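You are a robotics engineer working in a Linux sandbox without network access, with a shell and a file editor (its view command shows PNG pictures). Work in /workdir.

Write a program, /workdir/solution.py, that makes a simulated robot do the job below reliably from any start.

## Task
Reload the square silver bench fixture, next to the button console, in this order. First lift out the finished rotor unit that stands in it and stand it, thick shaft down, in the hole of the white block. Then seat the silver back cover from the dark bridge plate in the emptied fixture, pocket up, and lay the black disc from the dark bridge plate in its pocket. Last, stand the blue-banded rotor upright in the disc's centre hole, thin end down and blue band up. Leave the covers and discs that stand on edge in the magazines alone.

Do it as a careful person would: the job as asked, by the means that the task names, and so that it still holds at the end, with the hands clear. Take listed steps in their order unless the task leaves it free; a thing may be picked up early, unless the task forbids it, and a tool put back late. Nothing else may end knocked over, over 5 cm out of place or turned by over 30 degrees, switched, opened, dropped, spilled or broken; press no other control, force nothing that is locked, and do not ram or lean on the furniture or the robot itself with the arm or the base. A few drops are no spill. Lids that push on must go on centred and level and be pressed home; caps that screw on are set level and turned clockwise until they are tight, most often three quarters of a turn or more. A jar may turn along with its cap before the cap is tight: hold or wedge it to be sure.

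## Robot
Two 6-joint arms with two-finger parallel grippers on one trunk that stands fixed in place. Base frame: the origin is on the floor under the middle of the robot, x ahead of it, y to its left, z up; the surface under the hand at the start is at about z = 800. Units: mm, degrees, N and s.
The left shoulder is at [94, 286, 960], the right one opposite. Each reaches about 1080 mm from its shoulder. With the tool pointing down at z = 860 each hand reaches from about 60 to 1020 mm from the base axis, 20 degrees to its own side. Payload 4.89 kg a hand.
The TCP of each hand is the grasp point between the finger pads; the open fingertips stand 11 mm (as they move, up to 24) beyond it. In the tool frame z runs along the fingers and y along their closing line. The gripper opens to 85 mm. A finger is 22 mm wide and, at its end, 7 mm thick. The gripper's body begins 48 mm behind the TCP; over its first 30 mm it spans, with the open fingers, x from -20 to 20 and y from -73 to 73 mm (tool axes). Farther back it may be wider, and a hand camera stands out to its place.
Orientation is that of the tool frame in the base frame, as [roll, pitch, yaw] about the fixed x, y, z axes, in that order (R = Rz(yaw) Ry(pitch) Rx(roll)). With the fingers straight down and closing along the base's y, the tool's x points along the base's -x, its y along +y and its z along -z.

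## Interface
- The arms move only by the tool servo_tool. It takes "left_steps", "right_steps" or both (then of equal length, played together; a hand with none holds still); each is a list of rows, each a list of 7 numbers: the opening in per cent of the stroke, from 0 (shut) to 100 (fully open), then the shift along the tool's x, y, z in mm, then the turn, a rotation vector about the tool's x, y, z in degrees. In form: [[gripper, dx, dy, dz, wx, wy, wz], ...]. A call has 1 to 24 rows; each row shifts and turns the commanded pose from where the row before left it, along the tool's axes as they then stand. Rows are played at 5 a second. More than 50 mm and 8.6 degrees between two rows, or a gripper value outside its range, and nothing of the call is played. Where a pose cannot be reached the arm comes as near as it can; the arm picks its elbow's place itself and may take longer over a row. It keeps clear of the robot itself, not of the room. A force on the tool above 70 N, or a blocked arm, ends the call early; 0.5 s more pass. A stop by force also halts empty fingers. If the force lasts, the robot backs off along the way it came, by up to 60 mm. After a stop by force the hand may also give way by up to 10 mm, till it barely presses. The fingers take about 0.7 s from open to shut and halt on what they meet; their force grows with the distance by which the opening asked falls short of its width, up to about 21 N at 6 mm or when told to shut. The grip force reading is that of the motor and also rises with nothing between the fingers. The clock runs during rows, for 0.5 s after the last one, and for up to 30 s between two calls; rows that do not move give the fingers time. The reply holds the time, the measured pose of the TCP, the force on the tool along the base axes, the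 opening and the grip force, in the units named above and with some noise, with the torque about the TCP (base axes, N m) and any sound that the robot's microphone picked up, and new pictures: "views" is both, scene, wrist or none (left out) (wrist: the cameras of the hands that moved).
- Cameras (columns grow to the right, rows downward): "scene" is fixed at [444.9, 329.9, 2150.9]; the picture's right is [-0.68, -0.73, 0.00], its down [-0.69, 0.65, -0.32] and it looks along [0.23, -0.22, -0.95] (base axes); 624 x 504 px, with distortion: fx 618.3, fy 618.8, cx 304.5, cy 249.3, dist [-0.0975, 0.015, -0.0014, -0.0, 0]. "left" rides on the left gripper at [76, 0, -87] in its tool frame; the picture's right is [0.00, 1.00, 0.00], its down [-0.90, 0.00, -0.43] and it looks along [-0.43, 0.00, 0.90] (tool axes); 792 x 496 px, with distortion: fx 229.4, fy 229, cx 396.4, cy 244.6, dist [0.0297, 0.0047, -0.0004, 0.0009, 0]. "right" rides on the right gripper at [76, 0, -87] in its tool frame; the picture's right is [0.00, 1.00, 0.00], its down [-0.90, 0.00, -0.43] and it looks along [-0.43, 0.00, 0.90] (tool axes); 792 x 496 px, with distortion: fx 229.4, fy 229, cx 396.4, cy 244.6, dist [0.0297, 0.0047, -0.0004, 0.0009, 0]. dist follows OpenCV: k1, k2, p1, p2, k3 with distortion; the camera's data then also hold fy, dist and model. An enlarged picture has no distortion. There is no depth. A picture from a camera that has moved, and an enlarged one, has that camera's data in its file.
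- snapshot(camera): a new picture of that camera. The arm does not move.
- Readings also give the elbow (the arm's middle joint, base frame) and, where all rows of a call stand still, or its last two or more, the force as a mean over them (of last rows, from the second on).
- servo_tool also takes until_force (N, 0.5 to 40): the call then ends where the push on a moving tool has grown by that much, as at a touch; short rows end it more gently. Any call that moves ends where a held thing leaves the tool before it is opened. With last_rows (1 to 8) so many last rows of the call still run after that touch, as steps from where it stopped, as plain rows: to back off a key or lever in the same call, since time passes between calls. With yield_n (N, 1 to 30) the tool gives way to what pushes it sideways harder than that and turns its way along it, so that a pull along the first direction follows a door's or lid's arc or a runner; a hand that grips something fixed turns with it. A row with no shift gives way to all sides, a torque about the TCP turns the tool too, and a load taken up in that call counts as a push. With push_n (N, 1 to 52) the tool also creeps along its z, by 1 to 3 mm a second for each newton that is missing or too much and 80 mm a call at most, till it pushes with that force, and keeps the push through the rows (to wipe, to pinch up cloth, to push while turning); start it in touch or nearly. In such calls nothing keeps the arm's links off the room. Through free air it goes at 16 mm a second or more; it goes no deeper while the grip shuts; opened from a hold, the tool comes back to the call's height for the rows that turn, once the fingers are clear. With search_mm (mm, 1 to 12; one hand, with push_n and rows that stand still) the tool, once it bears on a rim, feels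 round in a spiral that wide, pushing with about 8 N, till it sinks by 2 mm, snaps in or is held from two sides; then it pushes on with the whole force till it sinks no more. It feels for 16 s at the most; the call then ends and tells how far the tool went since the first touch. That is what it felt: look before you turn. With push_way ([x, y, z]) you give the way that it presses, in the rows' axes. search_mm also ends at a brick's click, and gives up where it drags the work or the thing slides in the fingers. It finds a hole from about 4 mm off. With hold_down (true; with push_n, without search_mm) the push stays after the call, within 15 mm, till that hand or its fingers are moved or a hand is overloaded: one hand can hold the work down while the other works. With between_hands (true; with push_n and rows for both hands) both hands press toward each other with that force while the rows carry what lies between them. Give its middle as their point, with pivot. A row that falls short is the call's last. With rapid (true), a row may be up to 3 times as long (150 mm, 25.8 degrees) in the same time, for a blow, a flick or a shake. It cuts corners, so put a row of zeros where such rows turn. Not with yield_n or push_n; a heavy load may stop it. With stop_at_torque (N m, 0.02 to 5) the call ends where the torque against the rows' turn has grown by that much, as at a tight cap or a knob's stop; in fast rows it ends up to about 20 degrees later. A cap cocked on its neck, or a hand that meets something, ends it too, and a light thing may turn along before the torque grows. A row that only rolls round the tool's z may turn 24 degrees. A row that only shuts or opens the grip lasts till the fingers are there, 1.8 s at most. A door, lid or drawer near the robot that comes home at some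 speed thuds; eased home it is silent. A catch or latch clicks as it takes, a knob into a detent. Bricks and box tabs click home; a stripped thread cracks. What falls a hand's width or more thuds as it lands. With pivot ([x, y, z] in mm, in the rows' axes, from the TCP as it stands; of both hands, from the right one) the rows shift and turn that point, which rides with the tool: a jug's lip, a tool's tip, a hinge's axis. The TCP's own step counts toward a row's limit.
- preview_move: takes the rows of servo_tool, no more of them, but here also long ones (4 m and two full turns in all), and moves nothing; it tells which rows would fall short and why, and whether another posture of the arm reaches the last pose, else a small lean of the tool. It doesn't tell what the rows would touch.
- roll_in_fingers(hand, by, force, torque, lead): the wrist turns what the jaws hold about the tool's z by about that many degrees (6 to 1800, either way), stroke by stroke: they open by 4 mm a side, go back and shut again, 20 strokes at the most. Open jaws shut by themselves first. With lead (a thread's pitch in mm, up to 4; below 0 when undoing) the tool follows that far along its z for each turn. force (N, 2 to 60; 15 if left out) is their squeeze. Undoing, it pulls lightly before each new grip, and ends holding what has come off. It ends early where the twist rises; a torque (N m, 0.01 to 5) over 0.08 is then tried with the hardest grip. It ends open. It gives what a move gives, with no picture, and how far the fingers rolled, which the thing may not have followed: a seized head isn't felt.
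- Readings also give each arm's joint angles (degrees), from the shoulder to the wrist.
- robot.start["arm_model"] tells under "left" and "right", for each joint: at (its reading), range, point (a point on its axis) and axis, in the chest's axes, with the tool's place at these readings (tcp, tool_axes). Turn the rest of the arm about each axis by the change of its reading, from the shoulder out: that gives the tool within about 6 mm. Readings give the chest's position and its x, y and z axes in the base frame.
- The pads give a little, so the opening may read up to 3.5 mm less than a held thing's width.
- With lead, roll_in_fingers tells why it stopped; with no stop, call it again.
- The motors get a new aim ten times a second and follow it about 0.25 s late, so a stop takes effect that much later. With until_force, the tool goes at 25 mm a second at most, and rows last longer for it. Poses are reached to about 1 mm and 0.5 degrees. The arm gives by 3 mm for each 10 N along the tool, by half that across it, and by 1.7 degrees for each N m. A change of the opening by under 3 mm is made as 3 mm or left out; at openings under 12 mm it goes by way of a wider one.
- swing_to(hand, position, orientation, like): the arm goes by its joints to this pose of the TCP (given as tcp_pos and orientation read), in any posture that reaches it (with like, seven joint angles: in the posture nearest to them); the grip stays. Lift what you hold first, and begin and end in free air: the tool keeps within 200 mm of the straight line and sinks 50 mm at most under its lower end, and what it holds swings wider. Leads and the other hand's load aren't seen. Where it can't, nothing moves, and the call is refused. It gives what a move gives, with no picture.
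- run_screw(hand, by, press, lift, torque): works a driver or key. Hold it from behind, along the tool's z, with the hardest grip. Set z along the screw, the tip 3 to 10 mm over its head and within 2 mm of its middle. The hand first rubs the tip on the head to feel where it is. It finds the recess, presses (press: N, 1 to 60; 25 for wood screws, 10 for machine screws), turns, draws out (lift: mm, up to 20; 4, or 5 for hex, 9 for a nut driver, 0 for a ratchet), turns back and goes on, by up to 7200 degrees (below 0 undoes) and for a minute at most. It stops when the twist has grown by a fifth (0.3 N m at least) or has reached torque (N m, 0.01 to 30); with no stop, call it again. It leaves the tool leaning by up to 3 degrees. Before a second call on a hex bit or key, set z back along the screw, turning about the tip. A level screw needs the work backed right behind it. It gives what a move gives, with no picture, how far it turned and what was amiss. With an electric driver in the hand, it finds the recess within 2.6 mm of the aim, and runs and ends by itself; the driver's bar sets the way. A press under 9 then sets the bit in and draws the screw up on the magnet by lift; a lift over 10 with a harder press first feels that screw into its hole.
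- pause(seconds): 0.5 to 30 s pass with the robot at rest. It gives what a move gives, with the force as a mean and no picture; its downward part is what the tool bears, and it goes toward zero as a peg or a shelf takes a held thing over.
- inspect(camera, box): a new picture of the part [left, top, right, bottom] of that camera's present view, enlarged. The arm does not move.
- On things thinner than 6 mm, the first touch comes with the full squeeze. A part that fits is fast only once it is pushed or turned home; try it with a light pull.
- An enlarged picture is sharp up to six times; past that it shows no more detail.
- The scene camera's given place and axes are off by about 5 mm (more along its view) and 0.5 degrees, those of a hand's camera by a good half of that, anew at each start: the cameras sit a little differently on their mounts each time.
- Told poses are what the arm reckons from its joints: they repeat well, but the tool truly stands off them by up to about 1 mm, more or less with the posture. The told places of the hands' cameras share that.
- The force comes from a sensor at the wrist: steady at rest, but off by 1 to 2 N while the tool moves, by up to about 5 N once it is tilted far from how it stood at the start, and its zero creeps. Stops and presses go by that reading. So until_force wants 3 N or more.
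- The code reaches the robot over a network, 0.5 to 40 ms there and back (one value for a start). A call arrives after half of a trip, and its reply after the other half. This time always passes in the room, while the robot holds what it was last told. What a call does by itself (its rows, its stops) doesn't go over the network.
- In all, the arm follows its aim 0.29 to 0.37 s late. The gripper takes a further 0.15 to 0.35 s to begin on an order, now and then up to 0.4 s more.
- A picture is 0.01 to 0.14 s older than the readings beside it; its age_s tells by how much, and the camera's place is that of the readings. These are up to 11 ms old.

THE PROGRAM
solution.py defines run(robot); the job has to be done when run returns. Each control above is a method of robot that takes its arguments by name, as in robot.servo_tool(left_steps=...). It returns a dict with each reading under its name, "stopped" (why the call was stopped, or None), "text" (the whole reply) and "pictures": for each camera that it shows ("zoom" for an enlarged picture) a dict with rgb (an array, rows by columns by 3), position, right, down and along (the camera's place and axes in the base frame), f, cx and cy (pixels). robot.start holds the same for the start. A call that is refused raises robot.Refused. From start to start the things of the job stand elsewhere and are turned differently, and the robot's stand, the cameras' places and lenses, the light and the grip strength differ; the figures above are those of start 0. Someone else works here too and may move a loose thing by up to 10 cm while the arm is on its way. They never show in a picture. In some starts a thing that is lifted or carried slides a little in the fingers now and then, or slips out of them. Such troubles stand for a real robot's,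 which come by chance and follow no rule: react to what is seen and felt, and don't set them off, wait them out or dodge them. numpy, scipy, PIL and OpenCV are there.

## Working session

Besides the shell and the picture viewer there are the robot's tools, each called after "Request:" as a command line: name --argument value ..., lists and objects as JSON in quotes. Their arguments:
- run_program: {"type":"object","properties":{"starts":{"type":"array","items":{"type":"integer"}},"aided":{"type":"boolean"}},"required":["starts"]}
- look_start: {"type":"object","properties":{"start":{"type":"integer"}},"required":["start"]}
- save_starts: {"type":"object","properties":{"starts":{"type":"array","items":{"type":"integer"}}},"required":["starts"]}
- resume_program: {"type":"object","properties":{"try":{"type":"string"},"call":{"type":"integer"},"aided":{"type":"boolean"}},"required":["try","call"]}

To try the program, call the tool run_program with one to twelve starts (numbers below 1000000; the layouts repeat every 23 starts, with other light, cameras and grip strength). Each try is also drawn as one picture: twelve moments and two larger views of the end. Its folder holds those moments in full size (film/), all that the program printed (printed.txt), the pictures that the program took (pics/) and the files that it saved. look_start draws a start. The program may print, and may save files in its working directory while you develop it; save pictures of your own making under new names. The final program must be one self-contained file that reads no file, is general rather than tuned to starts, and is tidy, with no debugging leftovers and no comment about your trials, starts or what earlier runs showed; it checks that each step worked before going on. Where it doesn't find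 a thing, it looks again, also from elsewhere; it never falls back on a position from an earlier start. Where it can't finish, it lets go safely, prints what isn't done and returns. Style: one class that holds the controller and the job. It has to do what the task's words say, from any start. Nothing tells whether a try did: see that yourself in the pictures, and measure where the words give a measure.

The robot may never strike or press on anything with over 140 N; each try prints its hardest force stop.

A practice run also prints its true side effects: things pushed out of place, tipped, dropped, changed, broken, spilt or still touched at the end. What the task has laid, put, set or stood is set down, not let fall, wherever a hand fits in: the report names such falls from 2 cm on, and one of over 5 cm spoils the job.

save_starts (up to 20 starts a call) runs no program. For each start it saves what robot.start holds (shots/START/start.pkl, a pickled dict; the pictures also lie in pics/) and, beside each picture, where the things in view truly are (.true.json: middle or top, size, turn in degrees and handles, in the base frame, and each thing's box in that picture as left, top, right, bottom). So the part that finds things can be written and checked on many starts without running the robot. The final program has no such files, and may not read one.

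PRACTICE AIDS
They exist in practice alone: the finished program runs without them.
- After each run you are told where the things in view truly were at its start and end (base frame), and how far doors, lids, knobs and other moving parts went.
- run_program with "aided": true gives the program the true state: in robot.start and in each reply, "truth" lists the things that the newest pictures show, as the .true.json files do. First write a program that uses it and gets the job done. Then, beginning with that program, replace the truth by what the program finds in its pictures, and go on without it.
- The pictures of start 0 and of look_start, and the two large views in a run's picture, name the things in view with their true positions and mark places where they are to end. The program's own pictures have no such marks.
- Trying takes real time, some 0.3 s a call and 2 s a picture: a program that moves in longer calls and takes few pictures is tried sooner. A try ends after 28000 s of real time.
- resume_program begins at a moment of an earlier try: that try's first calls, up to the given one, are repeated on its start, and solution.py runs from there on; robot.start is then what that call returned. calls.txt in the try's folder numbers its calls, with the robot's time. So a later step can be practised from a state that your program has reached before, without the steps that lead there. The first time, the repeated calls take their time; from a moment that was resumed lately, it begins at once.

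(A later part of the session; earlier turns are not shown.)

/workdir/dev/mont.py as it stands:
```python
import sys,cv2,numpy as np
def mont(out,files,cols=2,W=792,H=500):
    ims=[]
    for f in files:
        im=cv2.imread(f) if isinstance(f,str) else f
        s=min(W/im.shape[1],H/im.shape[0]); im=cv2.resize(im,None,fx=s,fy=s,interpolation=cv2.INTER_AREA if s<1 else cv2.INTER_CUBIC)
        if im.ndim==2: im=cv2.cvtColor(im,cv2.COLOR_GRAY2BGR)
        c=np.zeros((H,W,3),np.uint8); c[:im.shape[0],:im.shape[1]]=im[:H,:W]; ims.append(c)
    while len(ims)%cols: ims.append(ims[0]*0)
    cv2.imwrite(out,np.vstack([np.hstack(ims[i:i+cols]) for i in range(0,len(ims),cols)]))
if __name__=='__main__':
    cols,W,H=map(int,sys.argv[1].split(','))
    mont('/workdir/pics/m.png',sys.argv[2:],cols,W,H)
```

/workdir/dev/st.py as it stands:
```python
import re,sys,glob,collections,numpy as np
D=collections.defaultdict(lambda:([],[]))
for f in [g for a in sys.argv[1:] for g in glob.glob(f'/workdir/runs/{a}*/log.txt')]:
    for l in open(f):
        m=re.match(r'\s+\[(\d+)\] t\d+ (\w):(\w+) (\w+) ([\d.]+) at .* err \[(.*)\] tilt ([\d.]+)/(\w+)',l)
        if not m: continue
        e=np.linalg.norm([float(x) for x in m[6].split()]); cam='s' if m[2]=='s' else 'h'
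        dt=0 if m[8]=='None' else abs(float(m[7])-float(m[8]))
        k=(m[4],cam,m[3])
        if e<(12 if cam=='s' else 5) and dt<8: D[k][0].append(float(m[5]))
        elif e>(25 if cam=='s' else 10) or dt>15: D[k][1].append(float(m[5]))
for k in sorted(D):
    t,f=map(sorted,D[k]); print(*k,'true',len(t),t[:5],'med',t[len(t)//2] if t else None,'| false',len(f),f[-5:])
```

Request:
run_program --starts '[30,31,32,33,34,35]' --aided true

```text
start 30: the program ran to its end; ended at 310 s after 255 calls; force stops 0; side effects: none; picture: runs/027_start30/film.png
truly, at the start (base frame, mm): pressed rotor unit middle [550.0, 75.0, 884.0], turned -90.0 degrees; unit stand well top [962.0, -270.0, 812.0], turned 60.0 degrees; back cover middle [1033.0, 180.0, 818.0], turned 3.0 degrees; bench fixture nest top [550.0, 75.0, 820.0], turned -90.0 degrees; inertia disc middle [923.0, 222.0, 810.0], turned -147.0 degrees; back cover pocket top [1033.0, 180.0, 819.0], turned -9.0 degrees; blue banded rotor middle [950.0, -120.0, 826.0], turned -90.0 degrees; inertia disc bore top [923.0, 222.0, 791.0], turned -159.0 degrees; press button middle [522.0, -150.0, 839.0], slid to -0.0 (shut 0.0, open 4.0); back button middle [522.0, -100.0, 839.0], slid to -0.0 (shut 0.0, open 4.0); counter reset button middle [522.0, -200.0, 839.0], slid to -0.0 (shut 0.0, open 4.0); press power switch middle [526.0, -250.0, 844.0], turned to 90.0 degrees (shut 0.0, open 90.0); index button middle [522.0, -50.0, 839.0], slid to -0.0 (shut 0.0, open 4.0); back cover of the pressed unit middle [550.0, 75.0, 947.0], turned to 0.0 degrees (shut 0.0, open 360.0); red emergency stop middle [565.0, -305.0, 858.0], slid to 0.0 (shut 0.0, open 8.0); green rack middle [545.0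, -490.0, 811.0], turned -90.0 degrees
truly, at the end (base frame, mm): pressed rotor unit middle [962.0, -270.0, 892.0], turned -85.0 degrees; unit stand well top [962.0, -270.0, 812.0], turned 60.0 degrees; back cover middle [550.0, 76.0, 832.0], turned 0.0 degrees; bench fixture nest top [550.0, 75.0, 820.0], turned -90.0 degrees; inertia disc middle [550.0, 76.0, 837.0], turned -150.0 degrees; back cover pocket top [550.0, 76.0, 833.0], turned -12.0 degrees; blue banded rotor middle [551.0, 75.0, 898.0], turned -8.0 degrees; inertia disc bore top [550.0, 76.0, 818.0], turned -162.0 degrees; green rack middle [545.0, -490.0, 811.0], turned -90.0 degrees; red emergency stop middle [565.0, -305.0, 858.0], slid to 0.0 (shut 0.0, open 8.0); press power switch middle [526.0, -250.0, 844.0], turned to 90.0 degrees (shut 0.0, open 90.0); counter reset button middle [522.0, -200.0, 839.0], slid to -0.0 (shut 0.0, open 4.0); red reject tray middle [560.0, -710.0, 815.0], turned -90.0 degrees; press button middle [522.0, -150.0, 839.0], slid to -0.0 (shut 0.0, open 4.0); grey rag middle [340.0, -761.0, 801.0], its own corners [[238.0, -686.0, 801.0], [239.0, -690.0, 803.0], [440.0, -690.0, 802.0], [439.0, -689.0, 801.0]], 52% lying open
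truly, parts that move: press button slides from 0 (shut) to 4 (open) mm: -0 at the start, -0 to -0 on the way, -0 at the end; back button slides from 0 (shut) to 4 (open) mm: -0 at the start, -0 to -0 on the way, -0 at the end; counter reset button slides from 0 (shut) to 4 (open) mm: -0 at the start, -0 to -0 on the way, -0 at the end; press power switch turns from 0 (shut) to 90 (open) degrees: 90 at the start, 90 to 90 on the way, 90 at the end; index button slides from 0 (shut) to 4 (open) mm: -0 at the start, -0 to -0 on the way, -0 at the end; back cover of the pressed unit turns from 0 (shut) to 360 (open) degrees: 0 at the start, -1.4 to 0 on the way, -1.4 at the end; red emergency stop slides from 0 (shut) to 8 (open) mm: 0 at the start, 0 to 0 on the way, 0 at the end
Done: the unit stands in the block; cover, disc and rotor are in the fixture.

start 31: the program ran to its end; ended at 323 s after 251 calls; force stops 0; side effects: none; picture: runs/027_start31/film.png
truly, at the start (base frame, mm): pressed rotor unit middle [550.0, 125.0, 884.0], turned -90.0 degrees; back cover middle [1055.0, 240.0, 818.0], turned -53.0 degrees; bench fixture nest top [550.0, 125.0, 820.0], turned -90.0 degrees; inertia disc middle [893.0, 85.0, 810.0], turned -25.0 degrees; back cover pocket top [1055.0, 240.0, 819.0], turned -65.0 degrees; blue banded rotor middle [950.0, -70.0, 826.0], turned -90.0 degrees; inertia disc bore top [893.0, 85.0, 791.0], turned -37.0 degrees; back cover of the pressed unit middle [550.0, 125.0, 947.0], turned to 0.0 degrees (shut 0.0, open 360.0); red emergency stop middle [565.0, -255.0, 858.0], slid to 0.0 (shut 0.0, open 8.0); press power switch middle [526.0, -200.0, 844.0], turned to 90.0 degrees (shut 0.0, open 90.0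); counter reset button middle [522.0, -150.0, 839.0], slid to -0.0 (shut 0.0, open 4.0); press button middle [522.0, -100.0, 839.0], slid to -0.0 (shut 0.0, open 4.0); back button middle [522.0, -50.0, 839.0], slid to -0.0 (shut 0.0, open 4.0); index button middle [522.0, 0.0, 839.0], slid to -0.0 (shut 0.0, open 4.0); green rack middle [545.0, -440.0, 811.0], turned -90.0 degrees
truly, at the end (base frame, mm): pressed rotor unit middle [1034.0, -217.0, 892.0], turned -101.0 degrees; unit stand well top [1035.0, -217.0, 812.0], turned 116.0 degrees; back cover middle [551.0, 124.0, 832.0], turned -90.0 degrees; bench fixture nest top [550.0, 125.0, 820.0], turned -90.0 degrees; inertia disc middle [551.0, 125.0, 837.0], turned -20.0 degrees; back cover pocket top [551.0, 124.0, 833.0], turned -102.0 degrees; blue banded rotor middle [551.0, 124.0, 898.0], turned -9.0 degrees; inertia disc bore top [551.0, 125.0, 818.0], turned -32.0 degrees; green rack middle [545.0, -440.0, 811.0], turned -90.0 degrees; red emergency stop middle [565.0, -255.0, 858.0], slid to 0.0 (shut 0.0, open 8.0); red reject tray middle [560.0, -660.0, 815.0], turned -90.0 degrees; press power switch middle [526.0, -200.0, 844.0], turned to 90.0 degrees (shut 0.0, open 90.0); grey rag middle [340.0, -711.0, 801.0], its own corners [[238.0, -636.0, 801.0], [239.0, -640.0, 803.0], [440.0, -640.0, 802.0], [439.0, -639.0, 801.0]], 52% lying open; counter reset button middle [522.0, -150.0, 839.0], slid to -0.0 (shut 0.0, open 4.0)
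truly, parts that move: back cover of the pressed unit turns from 0 (shut) to 360 (open) degrees: 0 at the start, -0.1 to 0.1 on the way, 0.1 at the end; red emergency stop slides from 0 (shut) to 8 (open) mm: 0 at the start, 0 to 0 on the way, 0 at the end; press power switch turns from 0 (shut) to 90 (open) degrees: 90 at the start, 90 to 90 on the way, 90 at the end; counter reset button slides from 0 (shut) to 4 (open) mm: -0 at the start, -0 to -0 on the way, -0 at the end; press button slides from 0 (shut) to 4 (open) mm: -0 at the start, -0 to -0 on the way, -0 at the end; back button slides from 0 (shut) to 4 (open) mm: -0 at the start, -0 to -0 on the way, -0 at the end; index button slides from 0 (shut) to 4 (open) mm: -0 at the start, -0 to -0 on the way, -0 at the end
Done: the unit stands in the block; cover, disc and rotor are in the fixture.

start 32: the program ran to its end; ended at 498 s after 416 calls; force stops 0; side effects: none; picture: runs/027_start32/film.png
truly, at the start (base frame, mm): pressed rotor unit middle [600.0, 75.0, 884.0], turned -90.0 degrees; back cover middle [1020.0, 56.0, 818.0], turned -108.0 degrees; bench fixture nest top [600.0, 75.0, 820.0], turned -90.0 degrees; inertia disc middle [873.0, 243.0, 810.0], turned 108.0 degrees; back cover pocket top [1020.0, 56.0, 819.0], turned -120.0 degrees; blue banded rotor middle [1000.0, -120.0, 826.0], turned -90.0 degrees; inertia disc bore top [873.0, 243.0, 791.0], turned 96.0 degrees; back cover of the pressed unit middle [600.0, 75.0, 947.0], turned to 0.0 degrees (shut 0.0, open 360.0); press button middle [572.0, -150.0, 839.0], slid to -0.0 (shut 0.0, open 4.0); counter reset button middle [572.0, -200.0, 839.0], slid to -0.0 (shut 0.0, open 4.0); back button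 middle [572.0, -100.0, 839.0], slid to -0.0 (shut 0.0, open 4.0); press power switch middle [576.0, -250.0, 844.0], turned to 90.0 degrees (shut 0.0, open 90.0); index button middle [572.0, -50.0, 839.0], slid to -0.0 (shut 0.0, open 4.0); red emergency stop middle [615.0, -305.0, 858.0], slid to 0.0 (shut 0.0, open 8.0)
truly, at the end (base frame, mm): pressed rotor unit middle [928.0, -294.0, 892.0], turned -63.0 degrees; back cover middle [600.0, 75.0, 832.0], turned -90.0 degrees; bench fixture nest top [600.0, 75.0, 820.0], turned -90.0 degrees; inertia disc middle [600.0, 76.0, 837.0], turned 108.0 degrees; back cover pocket top [600.0, 75.0, 833.0], turned -102.0 degrees; blue banded rotor middle [600.0, 76.0, 898.0], turned -38.0 degrees; inertia disc bore top [600.0, 76.0, 818.0], turned 96.0 degrees; green rack middle [595.0, -490.0, 811.0], turned -90.0 degrees; red emergency stop middle [615.0, -305.0, 858.0], slid to 0.0 (shut 0.0, open 8.0); press power switch middle [576.0, -250.0, 844.0], turned to 90.0 degrees (shut 0.0, open 90.0); counter reset button middle [572.0, -200.0, 839.0], slid to -0.0 (shut 0.0, open 4.0); grey rag middle [390.0, -761.0, 801.0], its own corners [[288.0, -686.0, 801.0], [289.0, -690.0, 803.0], [490.0, -690.0, 802.0], [489.0, -689.0, 801.0]], 52% lying open; red reject tray middle [610.0, -710.0, 815.0], turned -90.0 degrees; press button middle [572.0, -150.0, 839.0], slid to -0.0 (shut 0.0, open 4.0)
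truly, parts that move: back cover of the pressed unit turns from 0 (shut) to 360 (open) degrees: 0 at the start, -1.7 to 2 on the way, -1.2 at the end; press button slides from 0 (shut) to 4 (open) mm: -0 at the start, -0 to -0 on the way, -0 at the end; counter reset button slides from 0 (shut) to 4 (open) mm: -0 at the start, -0 to -0 on the way, -0 at the end; back button slides from 0 (shut) to 4 (open) mm: -0 at the start, -0 to -0 on the way, -0 at the end; press power switch turns from 0 (shut) to 90 (open) degrees: 90 at the start, 90 to 90 on the way, 90 at the end; index button slides from 0 (shut) to 4 (open) mm: -0 at the start, -0 to -0 on the way, -0 at the end; red emergency stop slides from 0 (shut) to 8 (open) mm: 0 at the start, 0 to 0 on the way, 0 at the end
cover: it slipped out of the fingers; trying again
cover: it slipped out of the fingers; trying again
rotor: it has been moved; trying again
rotor: it slipped out of the fingers; trying again
Done: the unit stands in the block; cover, disc and rotor are in the fixture.

start 33: the program ran to its end; ended at 323 s after 269 calls; force stops 0; side effects: none; picture: runs/027_start33/film.png
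truly, at the start (base frame, mm): pressed rotor unit middle [550.0, 125.0, 884.0], turned -90.0 degrees; unit stand well top [954.0, -241.0, 812.0], turned 98.0 degrees; back cover middle [845.0, 105.0, 818.0], turned 20.0 degrees; bench fixture nest top [550.0, 125.0, 820.0], turned -90.0 degrees; inertia disc middle [858.0, 285.0, 810.0], turned 42.0 degrees; back cover pocket top [845.0, 105.0, 819.0], turned 8.0 degrees; blue banded rotor middle [950.0, -70.0, 826.0], turned -90.0 degrees; inertia disc bore top [858.0, 285.0, 791.0], turned 30.0 degrees; press power switch middle [526.0, -200.0, 844.0], turned to 90.0 degrees (shut 0.0, open 90.0); counter reset button middle [522.0, -150.0, 839.0], slid to -0.0 (shut 0.0, open 4.0); back cover of the pressed unit middle [550.0, 125.0, 947.0], turned to 0.0 degrees (shut 0.0, open 360.0); red emergency stop middle [565.0, -255.0, 858.0], slid to 0.0 (shut 0.0, open 8.0); press button middle [522.0, -100.0, 839.0], slid to -0.0 (shut 0.0, open 4.0); back button middle [522.0, -50.0, 839.0], slid to -0.0 (shut 0.0, open 4.0); index button middle [522.0, 0.0, 839.0], slid to -0.0 (shut 0.0, open 4.0); green rack middle [545.0, -440.0, 811.0], turned -90.0 degrees
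truly, at the end (base frame, mm): pressed rotor unit middle [953.0, -241.0, 892.0], turned -88.0 degrees; back cover middle [550.0, 126.0, 832.0], turned 0.0 degrees; bench fixture nest top [550.0, 125.0, 820.0], turned -90.0 degrees; inertia disc middle [550.0, 126.0, 837.0], turned 43.0 degrees; back cover pocket top [550.0, 126.0, 833.0], turned -12.0 degrees; blue banded rotor middle [551.0, 126.0, 898.0], turned -9.0 degrees; inertia disc bore top [550.0, 126.0, 818.0], turned 31.0 degrees; green rack middle [545.0, -440.0, 811.0], turned -90.0 degrees; red emergency stop middle [565.0, -255.0, 858.0], slid to 0.0 (shut 0.0, open 8.0); red reject tray middle [560.0, -660.0, 815.0], turned -90.0 degrees; press power switch middle [526.0, -200.0, 844.0], turned to 90.0 degrees (shut 0.0, open 90.0); grey rag middle [340.0, -711.0, 801.0], its own corners [[238.0, -636.0, 801.0], [239.0, -640.0, 803.0], [440.0, -640.0, 802.0], [439.0, -639.0, 801.0]], 52% lying open; counter reset button middle [522.0, -150.0, 839.0], slid to -0.0 (shut 0.0, open 4.0)
truly, parts that move: press power switch turns from 0 (shut) to 90 (open) degrees: 90 at the start, 90 to 90 on the way, 90 at the end; counter reset button slides from 0 (shut) to 4 (open) mm: -0 at the start, -0 to -0 on the way, -0 at the end; back cover of the pressed unit turns from 0 (shut) to 360 (open) degrees: 0 at the start, -0.4 to 0.2 on the way, -0.4 at the end; red emergency stop slides from 0 (shut) to 8 (open) mm: 0 at the start, 0 to 0 on the way, 0 at the end; press button slides from 0 (shut) to 4 (open) mm: -0 at the start, -0 to -0 on the way, -0 at the end; back button slides from 0 (shut) to 4 (open) mm: -0 at the start, -0 to -0 on the way, -0 at the end; index button slides from 0 (shut) to 4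 (open) mm: -0 at the start, -0 to -0 on the way, -0 at the end
Done: the unit stands in the block; cover, disc and rotor are in the fixture.

start 34: the program ran to its end; ended at 478 s after 373 calls; force stops 0; side effects: none; picture: runs/027_start34/film.png
truly, at the start (base frame, mm): pressed rotor unit middle [600.0, 125.0, 884.0], turned -90.0 degrees; unit stand well top [1048.0, -221.0, 812.0], turned -71.0 degrees; back cover middle [980.0, 82.0, 818.0], turned 131.0 degrees; bench fixture nest top [600.0, 125.0, 820.0], turned -90.0 degrees; inertia disc middle [881.0, 242.0, 810.0], turned 133.0 degrees; back cover pocket top [980.0, 82.0, 819.0], turned 119.0 degrees; blue banded rotor middle [1000.0, -70.0, 826.0], turned -90.0 degrees; inertia disc bore top [881.0, 242.0, 791.0], turned 121.0 degrees; back cover of the pressed unit middle [600.0, 125.0, 947.0], turned to 0.0 degrees (shut 0.0, open 360.0); press power switch middle [576.0, -200.0, 844.0], turned to 90.0 degrees (shut 0.0, open 90.0); red emergency stop middle [615.0, -255.0, 858.0], slid to 0.0 (shut 0.0, open 8.0); counter reset button middle [572.0, -150.0, 839.0], slid to -0.0 (shut 0.0, open 4.0); press button middle [572.0, -100.0, 839.0], slid to -0.0 (shut 0.0, open 4.0); back button middle [572.0, -50.0, 839.0], slid to -0.0 (shut 0.0, open 4.0); index button middle [572.0, 0.0, 839.0], slid to -0.0 (shut 0.0, open 4.0); green rack middle [595.0, -440.0, 811.0], turned -90.0 degrees
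truly, at the end (base frame, mm): pressed rotor unit middle [1049.0, -221.0, 892.0], turned -89.0 degrees; unit stand well top [1048.0, -221.0, 812.0], turned -71.0 degrees; back cover middle [600.0, 125.0, 832.0], turned -180.0 degrees; bench fixture nest top [600.0, 125.0, 820.0], turned -90.0 degrees; inertia disc middle [600.0, 125.0, 837.0], turned 135.0 degrees; back cover pocket top [600.0, 125.0, 833.0], turned 168.0 degrees; blue banded rotor middle [599.0, 125.0, 898.0], turned 8.0 degrees; inertia disc bore top [600.0, 125.0, 818.0], turned 123.0 degrees; green rack middle [595.0, -440.0, 811.0], turned -90.0 degrees; red emergency stop middle [615.0, -255.0, 858.0], slid to 0.0 (shut 0.0, open 8.0); grey rag middle [390.0, -711.0, 801.0], its own corners [[288.0, -636.0, 801.0], [289.0, -640.0, 803.0], [490.0, -640.0, 802.0], [489.0, -639.0, 801.0]], 52% lying open; red reject tray middle [610.0, -660.0, 815.0], turned -90.0 degrees; press power switch middle [576.0, -200.0, 844.0], turned to 90.0 degrees (shut 0.0, open 90.0); counter reset button middle [572.0, -150.0, 839.0], slid to -0.0 (shut 0.0, open 4.0)
truly, parts that move: back cover of the pressed unit turns from 0 (shut) to 360 (open) degrees: 0 at the start, -0.1 to 0 on the way, -0.1 at the end; press power switch turns from 0 (shut) to 90 (open) degrees: 90 at the start, 90 to 90 on the way, 90 at the end; red emergency stop slides from 0 (shut) to 8 (open) mm: 0 at the start, 0 to 0 on the way, 0 at the end; counter reset button slides from 0 (shut) to 4 (open) mm: -0 at the start, -0 to -0 on the way, -0 at the end; press button slides from 0 (shut) to 4 (open) mm: -0 at the start, -0 to -0 on the way, -0 at the end; back button slides from 0 (shut) to 4 (open) mm: -0 at the start, -0 to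 -0 on the way, -0 at the end; index button slides from 0 (shut) to 4 (open) mm: -0 at the start, -0 to -0 on the way, -0 at the end
cover: it slipped out of the fingers; trying again
cover: it slipped out of the fingers; trying again
rotor: it slipped out of the fingers; trying again
Done: the unit stands in the block; cover, disc and rotor are in the fixture.

start 35: the program ran to its end; ended at 346 s after 290 calls; force stops 0; side effects: none; picture: runs/027_start35/film.png
truly, at the start (base frame, mm): pressed rotor unit middle [600.0, 125.0, 884.0], turned -90.0 degrees; back cover middle [1072.0, 287.0, 818.0], turned 99.0 degrees; bench fixture nest top [600.0, 125.0, 820.0], turned -90.0 degrees; inertia disc middle [1036.0, 384.0, 810.0], turned -177.0 degrees; back cover pocket top [1072.0, 287.0, 819.0], turned 87.0 degrees; blue banded rotor middle [1000.0, -70.0, 826.0], turned -90.0 degrees; inertia disc bore top [1036.0, 384.0, 791.0], turned 171.0 degrees; press button middle [572.0, -100.0, 839.0], slid to -0.0 (shut 0.0, open 4.0); counter reset button middle [572.0, -150.0, 839.0], slid to -0.0 (shut 0.0, open 4.0); back button middle [572.0, -50.0, 839.0], slid to -0.0 (shut 0.0, open 4.0); press power switch middle [576.0, -200.0, 844.0], turned to 90.0 degrees (shut 0.0, open 90.0); back cover of the pressed unit middle [600.0, 125.0, 947.0], turned to 0.0 degrees (shut 0.0, open 360.0); index button middle [572.0, 0.0, 839.0], slid to -0.0 (shut 0.0, open 4.0); red emergency stop middle [615.0, -255.0, 858.0], slid to 0.0 (shut 0.0, open 8.0); green rack middle [595.0, -440.0, 811.0], turned -90.0 degrees
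truly, at the end (base frame, mm): pressed rotor unit middle [1038.0, -204.0, 892.0], turned -92.0 degrees; back cover middle [601.0, 124.0, 832.0], turned 90.0 degrees; bench fixture nest top [600.0, 125.0, 820.0], turned -90.0 degrees; inertia disc middle [601.0, 124.0, 837.0], turned -178.0 degrees; back cover pocket top [601.0, 124.0, 833.0], turned 78.0 degrees; blue banded rotor middle [601.0, 124.0, 898.0], turned 170.0 degrees; inertia disc bore top [601.0, 124.0, 818.0], turned 170.0 degrees; green rack middle [595.0, -440.0, 811.0], turned -90.0 degrees; red emergency stop middle [615.0, -255.0, 858.0], slid to 0.0 (shut 0.0, open 8.0); grey rag middle [390.0, -711.0, 801.0], its own corners [[288.0, -636.0, 801.0], [289.0, -640.0, 803.0], [490.0, -640.0, 802.0], [489.0, -639.0, 801.0]], 52% lying open; red reject tray middle [610.0, -660.0, 815.0], turned -90.0 degrees; press power switch middle [576.0, -200.0, 844.0], turned to 90.0 degrees (shut 0.0, open 90.0); counter reset button middle [572.0, -150.0, 839.0], slid to -0.0 (shut 0.0, open 4.0)
truly, parts that move: press button slides from 0 (shut) to 4 (open) mm: -0 at the start, -0 to -0 on the way, -0 at the end; counter reset button slides from 0 (shut) to 4 (open) mm: -0 at the start, -0 to -0 on the way, -0 at the end; back button slides from 0 (shut) to 4 (open) mm: -0 at the start, -0 to -0 on the way, -0 at the end; press power switch turns from 0 (shut) to 90 (open) degrees: 90 at the start, 90 to 90 on the way, 90 at the end; back cover of the pressed unit turns from 0 (shut) to 360 (open) degrees: 0 at the start, 0 to 0.1 on the way, 0.1 at the end; index button slides from 0 (shut) to 4 (open) mm: -0 at the start, -0 to -0 on the way, -0 at the end; red emergency stop slides from 0 (shut)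 to 8 (open) mm: 0 at the start, 0 to 0 on the way, 0 at the end; turntable turns from 0 (shut) to 360 (open) degrees: -0 at the start, -0 to -0 on the way, -0 at the end
rotor: it has been moved; trying again
Done: the unit stands in the block; cover, disc and rotor are in the fixture.
```

```bash
cd /workdir; python3 dev/sm.py 027 | cut -c1-140 | head -150; python3 dev/st.py 027
```

```text
== 027_start30
  [004] t17 l:wide fixture 0.47 at [552.4 74.1 799.1] err [2.4 -0.8 -0.9] tilt 0.3/None
  PICK unit right [25.7 65. 0.1]
  [020] t90 r:held spindle 0.30 at [961.8 -270.9 811.1] err [-0.4 -0.9 -0.9] tilt 0.1/0
  [021] t90 r:held spindle 0.31 at [963.4 -269.6 812.2] err [1. 0.2 0.2] tilt 0.3/0
  RELEASE unit off seat [-0.1 0.2 0.1] slant 0.1 tool [30.1 65. -0.1] F [1.4, -0.6, -6.4]
  PICK cover left [2.7 31.9 0. ]
  RELEASE cover off seat [0.2 0.4 -0.2] slant 0.2 tool [-0.1 32.1 -0.1] F [-1.3, -0.3, -2.4]
  PICK disc left [-14.9 -0. 0. ]
  RELEASE disc off seat [-0.4 0.7 8.6] slant 0.3 tool [-15.1 0.2 -0.2] F [-0.5, -0.1, -0.3]
  PICK rotor right [0.1 13. -0. ]
  RELEASE rotor off seat [79.4 100.4 0.6] slant 89.9 tool [0.1 12.7 -0. ] F [-0.9, -0.2, -4.8]
  PICK rotor left [0.1 -34.9 -0. ]
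  RELEASE rotor off seat [1.3 -0.1 0.1] slant 0.3 tool [0.3 55.1 0.2] F [-2.0, -1.4, -3.0]
  PRINT Done: the unit stands in the block; cover, disc and rotor are in the fixture.
  REAL 689 s
== 027_start31
  PICK unit right [17.9 63.9 4.1]
  [011] t57 r:exact unit 0.31 at [548.4 126.6 803.1] err [0.5 -0.1 -1. ] tilt 2.0/0
  [012] t68 r:held spindle 0.31 at [548.9 126.3 802.8] err [0.6 0. -1.2] tilt 1.5/0
  [013] t68 r:held spindle 0.31 at [559.6 129.9 805.3] err [2.2 0.6 0.9] tilt 6.2/0
  [014] t82 r:held spindle 0.37 at [1035. -218. 909.1] err [0.9 -0.5 -0.9] tilt 0.3/1
  [017] t88 r:held spindle 0.30 at [1036.3 -218.1 880.2] err [1.1 -0.3 -1.8] tilt 0.2/1
  [018] t88 r:held spindle 0.34 at [1037.5 -217.9 880.4] err [-0.1 -0.6 -1.7] tilt 1.9/1
  [020] t98 r:held spindle 0.22 at [1034.2 -218.2 811.6] err [0.6 -0.7 -0.4] tilt 0.5/0
  [021] t98 r:held spindle 0.26 at [1038. -217.3 813.2] err [0.4 -0.9 1.1] tilt 2.6/0
  RELEASE unit off seat [-0.8 -0.4 0. ] slant 0.4 tool [11. 64. -0.5] F [3.0, 0.5, -6.5]
  [022] t106 r:wide unit 0.53 at [1033.2 -219.4 809.9] err [2.5 -0.8 -2.2] tilt 2.7/0
  PICK cover left [36.9 43.8 0.2]
  RELEASE cover off seat [-0.1 -0.1 0.4] slant 1.0 tool [-0.3 43.9 -0. ] F [-2.0, -1.0, -0.8]
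  PICK disc left [-15. 4. -0.]
  RELEASE disc off seat [0.6 0.1 8.1] slant 0.2 tool [-15. 4.2 0.2] F [-0.1, 0.2, -0.7]
  PICK rotor right [-0.3 21.1 -0. ]
  RELEASE rotor off seat [79.2 100.7 1.7] slant 90.0 tool [0.4 21.2 -0.1] F [0.5, 0.6, -4.3]
  PICK rotor left [0.2 -35. -0. ]
  [065] t284 l:held rotor 0.33 at [549. 123.7 878.9] err [-3.5 -0.6 0.9] tilt 0.4/4
  slid [-0.2 -0. 2.6] 3.2 deg
  [071] t297 l:held rotor 0.17 at [549.9 123. 820.2] err [-1.3 -0.9 2.2] tilt 0.2/0
  slid [1.8 -0. 1.6] 0.5 deg
  RELEASE rotor off seat [0.8 -0.3 -0.1] slant 0.6 tool [-0.4 58.3 -0.1] F [-3.6, -1.5, -2.7]
  PRINT Done: the unit stands in the block; cover, disc and rotor are in the fixture.
  REAL 698 s
== 027_start32
  PICK unit right [21.9 65. 0.1]
  [014] t76 r:held spindle 0.17 at [926.7 -294.6 908.9] err [-0.1 -0.9 5.9] tilt 0.2/1
  slid [5.3 0.2 2.4] 0.6 deg
  [020] t91 r:held spindle 0.31 at [927.4 -293.8 811.7] err [-0.6 0.3 -0.3] tilt 0.0/0
  [021] t91 r:held spindle 0.35 at [925.9 -295.8 811.1] err [-1.3 -0.7 -1. ] tilt 1.0/0
  RELEASE unit off seat [0.5 0.3 0.1] slant 0.0 tool [50.8 64.3 0. ] F [-2.5, -0.6, -8.3]
  PICK cover left [-17.8 39.9 -0. ]
  RELEASE cover off seat [117.9 -4.2 34.7] slant 0.2 tool [-5.1 40.9 -0.1] F [-0.1, 0.7, -0.2]
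  PRINT cover: it slipped out of the fingers; trying again
  PICK cover left [-12.6 -0.2 -0.1]
  RELEASE cover off seat [97.5 -3.9 42.4] slant 0.1 tool [-6.3 0.2 0.2] F [-0.1, 0.4, 0.0]
  PRINT cover: it slipped out of the fingers; trying again
  [042] t195 l:wide cover 0.26 at [570.4 93.9 846.6] err [-201.2 24.2 46.6] tilt 3.3/0
  [043] t195 l:wide cover 0.17 at [592.1 81.8 822.7] err [-183.4 12.7 21.7] tilt 22.5/0
  PICK cover left [-11.3 -0.1 -0.1]
  RELEASE cover off seat [-0. 0. -0.3] slant 0.5 tool [-0.2 -0. -0. ] F [-0.8, 0.5, -1.9]
  PICK disc left [-15. -0. -0.]
  [066] t276 l:wide cover 0.57 at [598.8 75.3 823.6] err [-1.2 0.6 3.6] tilt 1.6/0
  RELEASE disc off seat [-0.5 0.1 6.9] slant 0.2 tool [-15.3 0.3 0. ] F [-0.3, 0.2, 0.2]
  PICK rotor right [-0.1 29. 0. ]
  [076] t312 r:exact rotor 0.08 at [913.7 -115.2 825.1] err [84.7 -2.6 -1. ] tilt 90.0/90
  PRINT rotor: it has been moved; trying again
  [079] t318 s:wide rotor 0.16 at [843.3 -89. 807.1] err [-5.6 9.3 31.8] tilt 50.7/90
  [081] t318 s:wide rotor 0.14 at [839. -92.5 809.1] err [-7.9 8.5 32.2] tilt 52.2/90
  [082] t318 s:wide rotor 0.08 at [1030.2 -166.2 815.4] err [52.3 -18.6 10.4] tilt 74.8/90
  PICK rotor right [-17.6 5. 0. ]
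  RELEASE rotor off seat [103.4 -35.4 2. ] slant 89.9 tool [45.1 5.2 0.1] F [-0.7, -1.2, -4.5]
  PICK rotor left [45.3 -35. -0. ]
  RELEASE rotor off seat [97.8 -30.5 138.7] slant 89.7 tool [46.1 -34.9 0.4] F [-2.7, 1.1, -0.3]
  PRINT rotor: it slipped out of the fingers; trying again
  [098] t415 s:wide rotor 0.17 at [727.1 -8.9 864.1] err [-0.6 2.3 19.1] tilt 108.3/90
  [099] t415 s:wide rotor 0.13 at [741.5 0.5 803.8] err [-1.6 3. 37.8] tilt 47.6/90
  [100] t415 s:wide rotor 0.10 at [843.5 135.3 915. ] err [25.6 45.9 41.5] tilt 132.0/90
  PICK rotor left [45.3 -24.9 0. ]
  RELEASE rotor off seat [-0.2 0.2 0.4] slant 0.0 tool [14.2 65.1 0.3] F [-1.2, 0.2, -3.9]
  PRINT Done: the unit stands in the block; cover, disc and rotor are in the fixture.
  REAL 1219 s
== 027_start33
  PICK unit right [15.8 63.9 4.2]
  [011] t58 r:exact unit 0.33 at [547.6 126.7 803.3] err [-0.1 -0. -0.8] tilt 2.1/0
  [012] t69 r:held spindle 0.37 at [547.5 127. 803.4] err [-0.4 0.1 -0.6] tilt 2.0/0
  slid [-0.6 0.2 -0.1] 2.2 deg
  [020] t102 r:held spindle 0.30 at [952.5 -239.5 811.6] err [-0.9 0.6 -0.5] tilt 0.7/0
  RELEASE unit off seat [-2. 1.3 0.9] slant 0.8 tool [22. 63.8 1.1] F [0.1, 4.0, -3.4]
  PICK cover left [19.7 -0.2 0.1]
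  RELEASE cover off seat [-0.4 0.4 -0.2] slant 0.2 tool [-0. 0.5 0.1] F [0.0, 0.2, -3.0]
  PICK disc left [-15. -0. -0.]
  [046] t186 l:wide cover 0.59 at [549.1 125.5 823.6] err [-1.1 0.6 3.6] tilt 0.9/0
  RELEASE disc off seat [0.7 0.1 7.6] slant 0.3 tool [-14.8 -0.3 -0. ] F [0.3, 0.1, -2.1]
  PICK rotor right [0. 21.1 -0. ]
  RELEASE rotor off seat [80.7 100. 1.4] slant 89.9 tool [0.1 21.4 -0.2] F [-0.7, 0.8, -3.3]
  PICK rotor left [-0. -34.9 0. ]
  RELEASE rotor off seat [1.1 0.5 0.1] slant 0.3 tool [0.2 54.9 -0.1] F [0.0, 1.3, -5.1]
  PRINT Done: the unit stands in the block; cover, disc and rotor are in the fixture.
  REAL 677 s
== 027_start34
  PICK unit right [18.6 65. -0.1]
  [012] t62 r:held spindle 0.36 at [599.8 125.2 803.7] err [-0.3 0. -0.3] tilt 0.1/0
  [013] t62 r:held spindle 0.36 at [599.4 125. 803.7] err [-0.2 0.1 -0.3] tilt 0.3/0
  [020] t94 r:held spindle 0.18 at [1048.4 -220.9 811.7] err [-0.6 -0.1 -0.3] tilt 0.1/0
  [021] t94 r:held spindle 0.20 at [1048.2 -221. 811.5] err [-0.6 -0.1 -0.5] tilt 0.2/0
  RELEASE unit off seat [0.3 0.7 0. ] slant 0.1 tool [19.1 65. 0.2] F [-1.5, 0.3, -5.3]
  PICK cover left [-49.2 27.9 -0.2]
  RELEASE cover off seat [167.7 -17.8 29.3] slant 0.1 tool [-21.7 28. 0. ] F [1.0, -0.7, -1.1]
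  PRINT cover: it slipped out of the fingers; trying again
  PICK cover left [-34.6 -0.1 -0. ]
  RELEASE cover off seat [123.7 -13.8 29.1] slant 0.1 tool [-15.7 -0. 0. ] F [0.3, 0.4, -0.3]
  PRINT cover: it slipped out of the fingers; trying again
  PICK cover left [-34.2 3.3 2.3]
  RELEASE cover off seat [-0.1 -0.2 -0.6] slant 0.5 tool [0.1 -0.2 -0.3] F [0.0, 0.3, -1.7]
  PICK disc left [-14.9 -0. -0. ]
  [068] t278 l:wide cover 0.62 at [599.6 125.4 823.6] err [-0.4 0.5 3.6] tilt 0.7/0
  [071] t282 l:exact cover 0.66 at [599.5 125.6 822.5] err [-0.4 0.6 2.5] tilt 0.1/0
  RELEASE disc off seat [0.4 0.1 7.6] slant 0.4 tool [-14.8 0.1 -0.3] F [-0.1, -0.3, -1.8]
  PICK rotor right [0.2 29. 0. ]
  RELEASE rotor off seat [79.2 100.2 0.5] slant 90.0 tool [-0.3 29.2 0.3] F [-1.0, 0.1, -5.3]
  PICK rotor left [0.3 -24.9 -0. ]
  RELEASE rotor off seat [80.7 99.4 134.8] slant 90.0 tool [-0.1 -25. 0.1] F [-1.3, -0.5, 0.1]
  PRINT rotor: it slipped out of the fingers; trying again
  PICK rotor left [0.3 -25. -0. ]
  [099] t433 l:wide cover 0.38 at [608.4 128.2 812.2] err [8.6 3.2 -7.8] tilt 1.0/0
  [100] t433 l:wide cover 0.26 at [628.5 126.1 800.7] err [27. 0.9 -19.4] tilt 7.2/0
  RELEASE rotor off seat [-0.2 -0.5 -0.3] slant 0.2 tool [0.8 65.5 -0.2] F [1.7, -1.1, -5.4]
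  [108] t471 r:wide unit 0.54 at [1047.6 -221.1 813.1] err [-3.1 -1.1 1.1] tilt 1.4/0
  PRINT Done: the unit stands in the block; cover, disc and rotor are in the fixture.
  REAL 1170 s
== 027_start35
  PICK unit right [22. 65. 0.1]
  [020] t92 r:held spindle 0.30 at [1037. -203.2 811.5] err [-1. -0.2 -0.5] tilt 0.1/0
  [021] t92 r:held spindle 0.31 at [1036.4 -203.5 811.5] err [-1.1 -0.3 -0.5] tilt 0.4/0
  RELEASE unit off seat [-1.3 -0.3 -0.2] slant 0.1 tool [19.8 64.7 0.2] F [4.8, 5.1, -4.7]
  PICK cover left [9.1 40. 0.1]
  RELEASE cover off seat [0.9 -0.4 0.2] slant 0.2 tool [0.1 40.6 -0.2] F [0.6, -0.9, -3.2]
  PICK disc left [0.3 20. -0. ]
  RELEASE disc off seat [0.1 -0. 9.4] slant 0.2 tool [-0. 19.8 0.2] F [0.5, -0.9, -2.6]
  PICK rotor right [0. 29. -0.]
  RELEASE rotor off seat [78.4 100.2 0.8] slant 89.8 tool [0.5 29.6 -0.2] F [1.3, 1.7, -4.7]
  PICK rotor left [0.1 -24.9 -0. ]
  [065] t264 l:exact rotor 0.08 at [677.7 225. 820.3] err [83.7 -3.6 0.4] tilt 89.9/90
  PRINT rotor: it has been moved; trying again
  [067] t268 s:wide rotor 0.20 at [602.5 256.7 809.9] err [-1. 0.8 16.4] tilt 70.6/90
  PICK rotor left [-19.4 -35. 0. ]
  RELEASE rotor off seat [0.5 -0.3 0. ] slant 0.5 tool [-29.9 55.1 0.2] F [0.7, -2.1, -4.1]
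  PRINT Done: the unit stands in the block; cover, disc and rotor are in the fixture.
  REAL 772 s
block h exact true 5 [0.75, 0.86, 0.86, 0.88, 0.93] med 0.86 | false 0 []
block h wide true 34 [0.72, 0.74, 0.76, 0.76, 0.77] med 0.85 | false 0 []
block s wide true 9 [0.61, 0.65, 0.78, 0.78, 0.79] med 0.79 | false 0 []
cover h exact true 22 [0.64, 0.65, 0.66, 0.69, 0.69] med 0.74 | false 0 []
cover h held true 56 [0.53, 0.56, 0.57, 0.58, 0.58] med 0.72 | false 0 []
cover h wide true 53 [0.56, 0.57, 0.57, 0.59, 0.6] med 0.65 | false 4 [0.17, 0.26, 0.26, 0.38]
cover s wide true 10 [0.58, 0.6, 0.61, 0.61, 0.62] med 0.63 | false 0 []
disc h exact true 6 [0.82, 0.84, 0.85, 0.85, 0.86] med 0.85 | false 0 []
disc h held true 48 [0.64, 0.66, 0.67, 0.67, 0.68] med 0.81 | false 0 []
disc h wide true 10 [0.73, 0.78, 0.78, 0.79, 0.8] med 0.8 | false 0 []
disc s wide true 10 [0.67, 0.68, 0.68, 0.7, 0.71] med 0.71 | false 0 []
fixture h exact true 6 [0.64, 0.65, 0.74, 0.79, 0.83] med 0.79 | false 0 []
fixture h wide true 28 [0.47, 0.48, 0.48, 0.5, 0.51] med 0.72 | false 0 []
hub h wide true 10 [0.84, 0.86, 0.86, 0.86, 0.86] med 0.86 | false 0 []
rotor h exact true 14 [0.45, 0.46, 0.47, 0.48, 0.49] med 0.51 | false 2 [0.08, 0.08]
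rotor h held true 76 [0.17, 0.33, 0.47, 0.47, 0.47] med 0.53 | false 0 []
rotor h wide true 27 [0.47, 0.49, 0.51, 0.51, 0.51] med 0.57 | false 0 []
rotor s wide true 16 [0.36, 0.39, 0.41, 0.41, 0.44] med 0.45 | false 7 [0.13, 0.14, 0.16, 0.17, 0.2]
spindle h held true 47 [0.18, 0.2, 0.22, 0.26, 0.3] med 0.41 | false 0 []
unit h exact true 6 [0.31, 0.33, 0.47, 0.5, 0.51] med 0.5 | false 0 []
unit h wide true 18 [0.49, 0.5, 0.51, 0.51, 0.52] med 0.54 | false 0 []
unit s wide true 3 [0.55, 0.65, 0.7] med 0.65 | false 0 []
```

View /workdir/runs/027_start32/film.png

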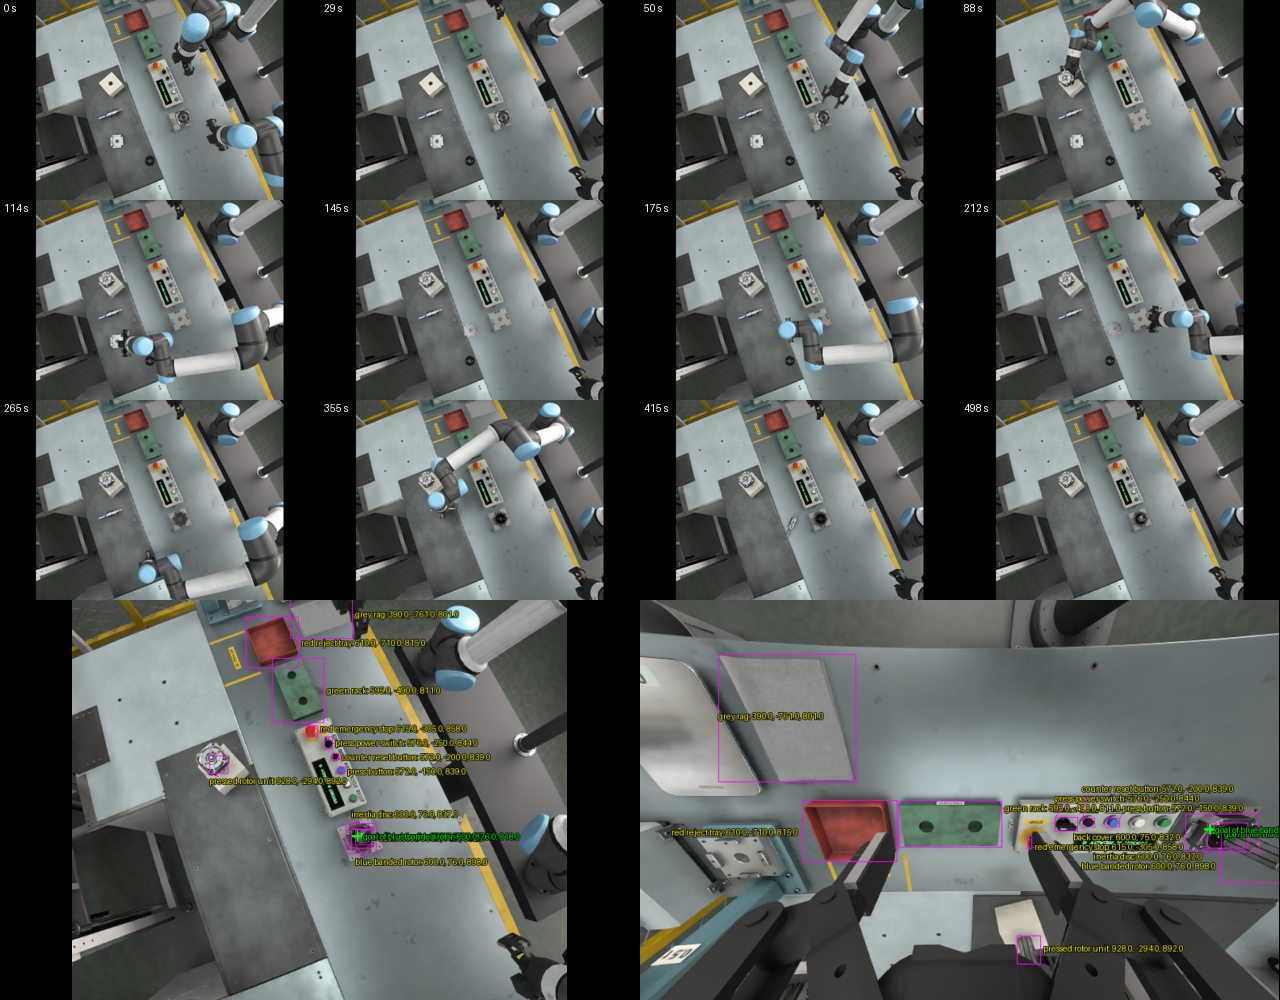

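```bash
cd /workdir; grep -n "\[00[3-9]\]\|\[01[0-3]\]" runs/027_start31/log.txt | cut -c1-150; grep -n "\[09[5-9]\]\|\[10[0-6]\]" runs/027_start34/log.txt | cut -c1-150; python3 dev/mont.py 2,640,420 runs/027_start31/m010.jpg runs/027_start31/m011.jpg runs/027_start34/m099.jpg runs/027_start34/m101.jpg; sed -n 995,1022p src.py
```

```text
7:  [003] t10 s:wide unit 0.65 at [551.3 130.2 803. ] err [ 1.3  5.2 -1. ] tilt 0.0/0 (0.3s)
8:  [004] t15 l:wide fixture 0.51 at [550.6 124.2 799.6] err [ 0.6 -0.8 -0.4] tilt 0.2/None (0.3s)
13:  [005] t20 s:wide block 0.90 at [1036.7 -223.5  804.2] err [ 1.7 -6.5 -1.8] tilt 0.0/None (0.2s)
18:  [006] t20 s:wide rotor 0.48 at [871.5 -74.6 822.9] err [ 1.5 -5.1 -2.3] tilt 89.4/90 (0.3s)
23:  [007] t20 s:wide cover 0.64 at [1060.3  237.5  803.4] err [ 5.3 -2.5 -2.6] tilt 0.0/0 (0.3s)
28:  [008] t20 s:wide disc 0.68 at [896.   81.7 802.9] err [ 3.  -3.3 -2.8] tilt 0.0/0 (0.1s)
29:  [009] t35 r:wide block 0.91 at [1034.9 -218.   805.9] err [-0.1 -1.  -0.1] tilt 0.1/None (0.3s)
30:  [010] t47 l:wide unit 0.54 at [548.8 125.2 802.5] err [ 1.  -1.6 -1.6] tilt 2.1/0 (0.6s)
33:  [011] t57 r:exact unit 0.31 at [548.4 126.6 803.1] err [ 0.5 -0.1 -1. ] tilt 2.0/0 (0.3s)
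34:  [012] t68 r:held spindle 0.31 at [548.9 126.3 802.8] err [ 0.6  0.  -1.2] tilt 1.5/0 (0.2s)
35:  [013] t68 r:held spindle 0.31 at [559.6 129.9 805.3] err [2.2 0.6 0.9] tilt 6.2/0 (0.4s)
172:  [095] t422 l:held rotor 0.51 at [664.3 226.  820.5] err [-0.7 -0.5  0.7] tilt 89.8/90 (0.2s)
173:  [096] t422 l:held rotor 0.51 at [664.3 226.  820.3] err [-0.7 -0.5  0.8] tilt 89.6/90 (0.5s)
174:  [097] t433 l:held rotor 0.52 at [600.3 125.1 879.8] err [-0.6  0.3 -0.2] tilt 0.1/0 (0.2s)
175:  [098] t433 l:held rotor 0.53 at [600.2 125.1 879.9] err [-0.4  0.3 -0.1] tilt 0.3/0 (0.5s)
176:  [099] t433 l:wide cover 0.38 at [608.4 128.2 812.2] err [ 8.6  3.2 -7.8] tilt 1.0/0 (1.1s)
177:  [100] t433 l:wide cover 0.26 at [628.5 126.1 800.7] err [ 27.    0.9 -19.4] tilt 7.2/0 (4.5s)
178:  [101] t443 l:held rotor 0.47 at [600.2 125.5 851.9] err [-0.9  0.3 -0.1] tilt 0.2/0 (0.2s)
179:  [102] t443 l:held rotor 0.48 at [600.3 125.5 851.9] err [-0.8  0.3 -0.1] tilt 0.2/0 (0.4s)
180:  [103] t443 l:exact cover 0.71 at [599.5 124.8 820.2] err [-0.4 -0.2  0.2] tilt 0.2/0 (0.2s)
182:  [104] t452 l:held rotor 0.53 at [599.4 124.2 817.9] err [ 0.1 -0.6 -0.1] tilt 0.2/0 (0.3s)
183:  [105] t452 l:held rotor 0.55 at [597.9 124.2 818.1] err [ 0.1 -0.6  0. ] tilt 0.8/0 (0.5s)
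185:  [106] t462 l:wide rotor 0.54 at [599.7 124.9 818.2] err [-0.1  0.5  0.2] tilt 0.7/0 (0.3s)
        if exact:
            return self.match(picture, name, [guess], 1, [(-5, 5), (-5, 5), (-1, 1)], (3, 3, 1, .1, .1, 2),
                              middle, covers)
        yaws = range(-8, 9, 4) if name in SHAFTS and slant(guess) > 45 else [0]
        spins = [0] if name in ('disc', 'rotor') else range(-45, 45, 5)
        poses = [turned(guess, middle, yaw * UP) @ frame(yaw=spin) for spin in spins for yaw in yaws]
        if name == 'rotor' and slant(guess) > 45:
            poses += [pose @ frame((0, 0, 134), pitch=180) for pose in poses]
        if camera == 'scene':
            tip = 6 if slant(guess) > 10 else .1
            return self.match(picture, name, poses, 2, [(-28, 28), (-28, 28), (0, 0)], (5, 5, .2, tip, tip, 5),
                              middle, covers)
        if name in STEPS:
            return self.match_freely(picture, name, poses, middle, covers)
        low = BENCH - guess[2, 3]
        return self.match(picture, name, poses, 3, [(-30, 30), (-30, 30), (low - 3, low + 9)],
                          (5, 5, 3, .1, .1, 5), middle, covers)

    def nested(self, hand):
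        """Tells whether the disc lies down in the cover's pocket, where only its hub stands out."""
        if not self.look(hand, 'cover'):
            return False
        seat, covers = self.seat('disc'), self.covers(hand, 'disc')
        score, pose = self.match(self.picture(hand, self.bounds('disc', seat, 15)), 'hub', [seat], .7,
                                 [(-3, 3), (-3, 3), (0, 0)], (2, 2, .1, .1, .1, .1), seat[:3, 3], covers)
        if score < LEAST_MATCH['hub'] or norm(pose[:3, 3] - seat[:3, 3]) > 3.2:
            return False
        self.at['disc'] = pose
```

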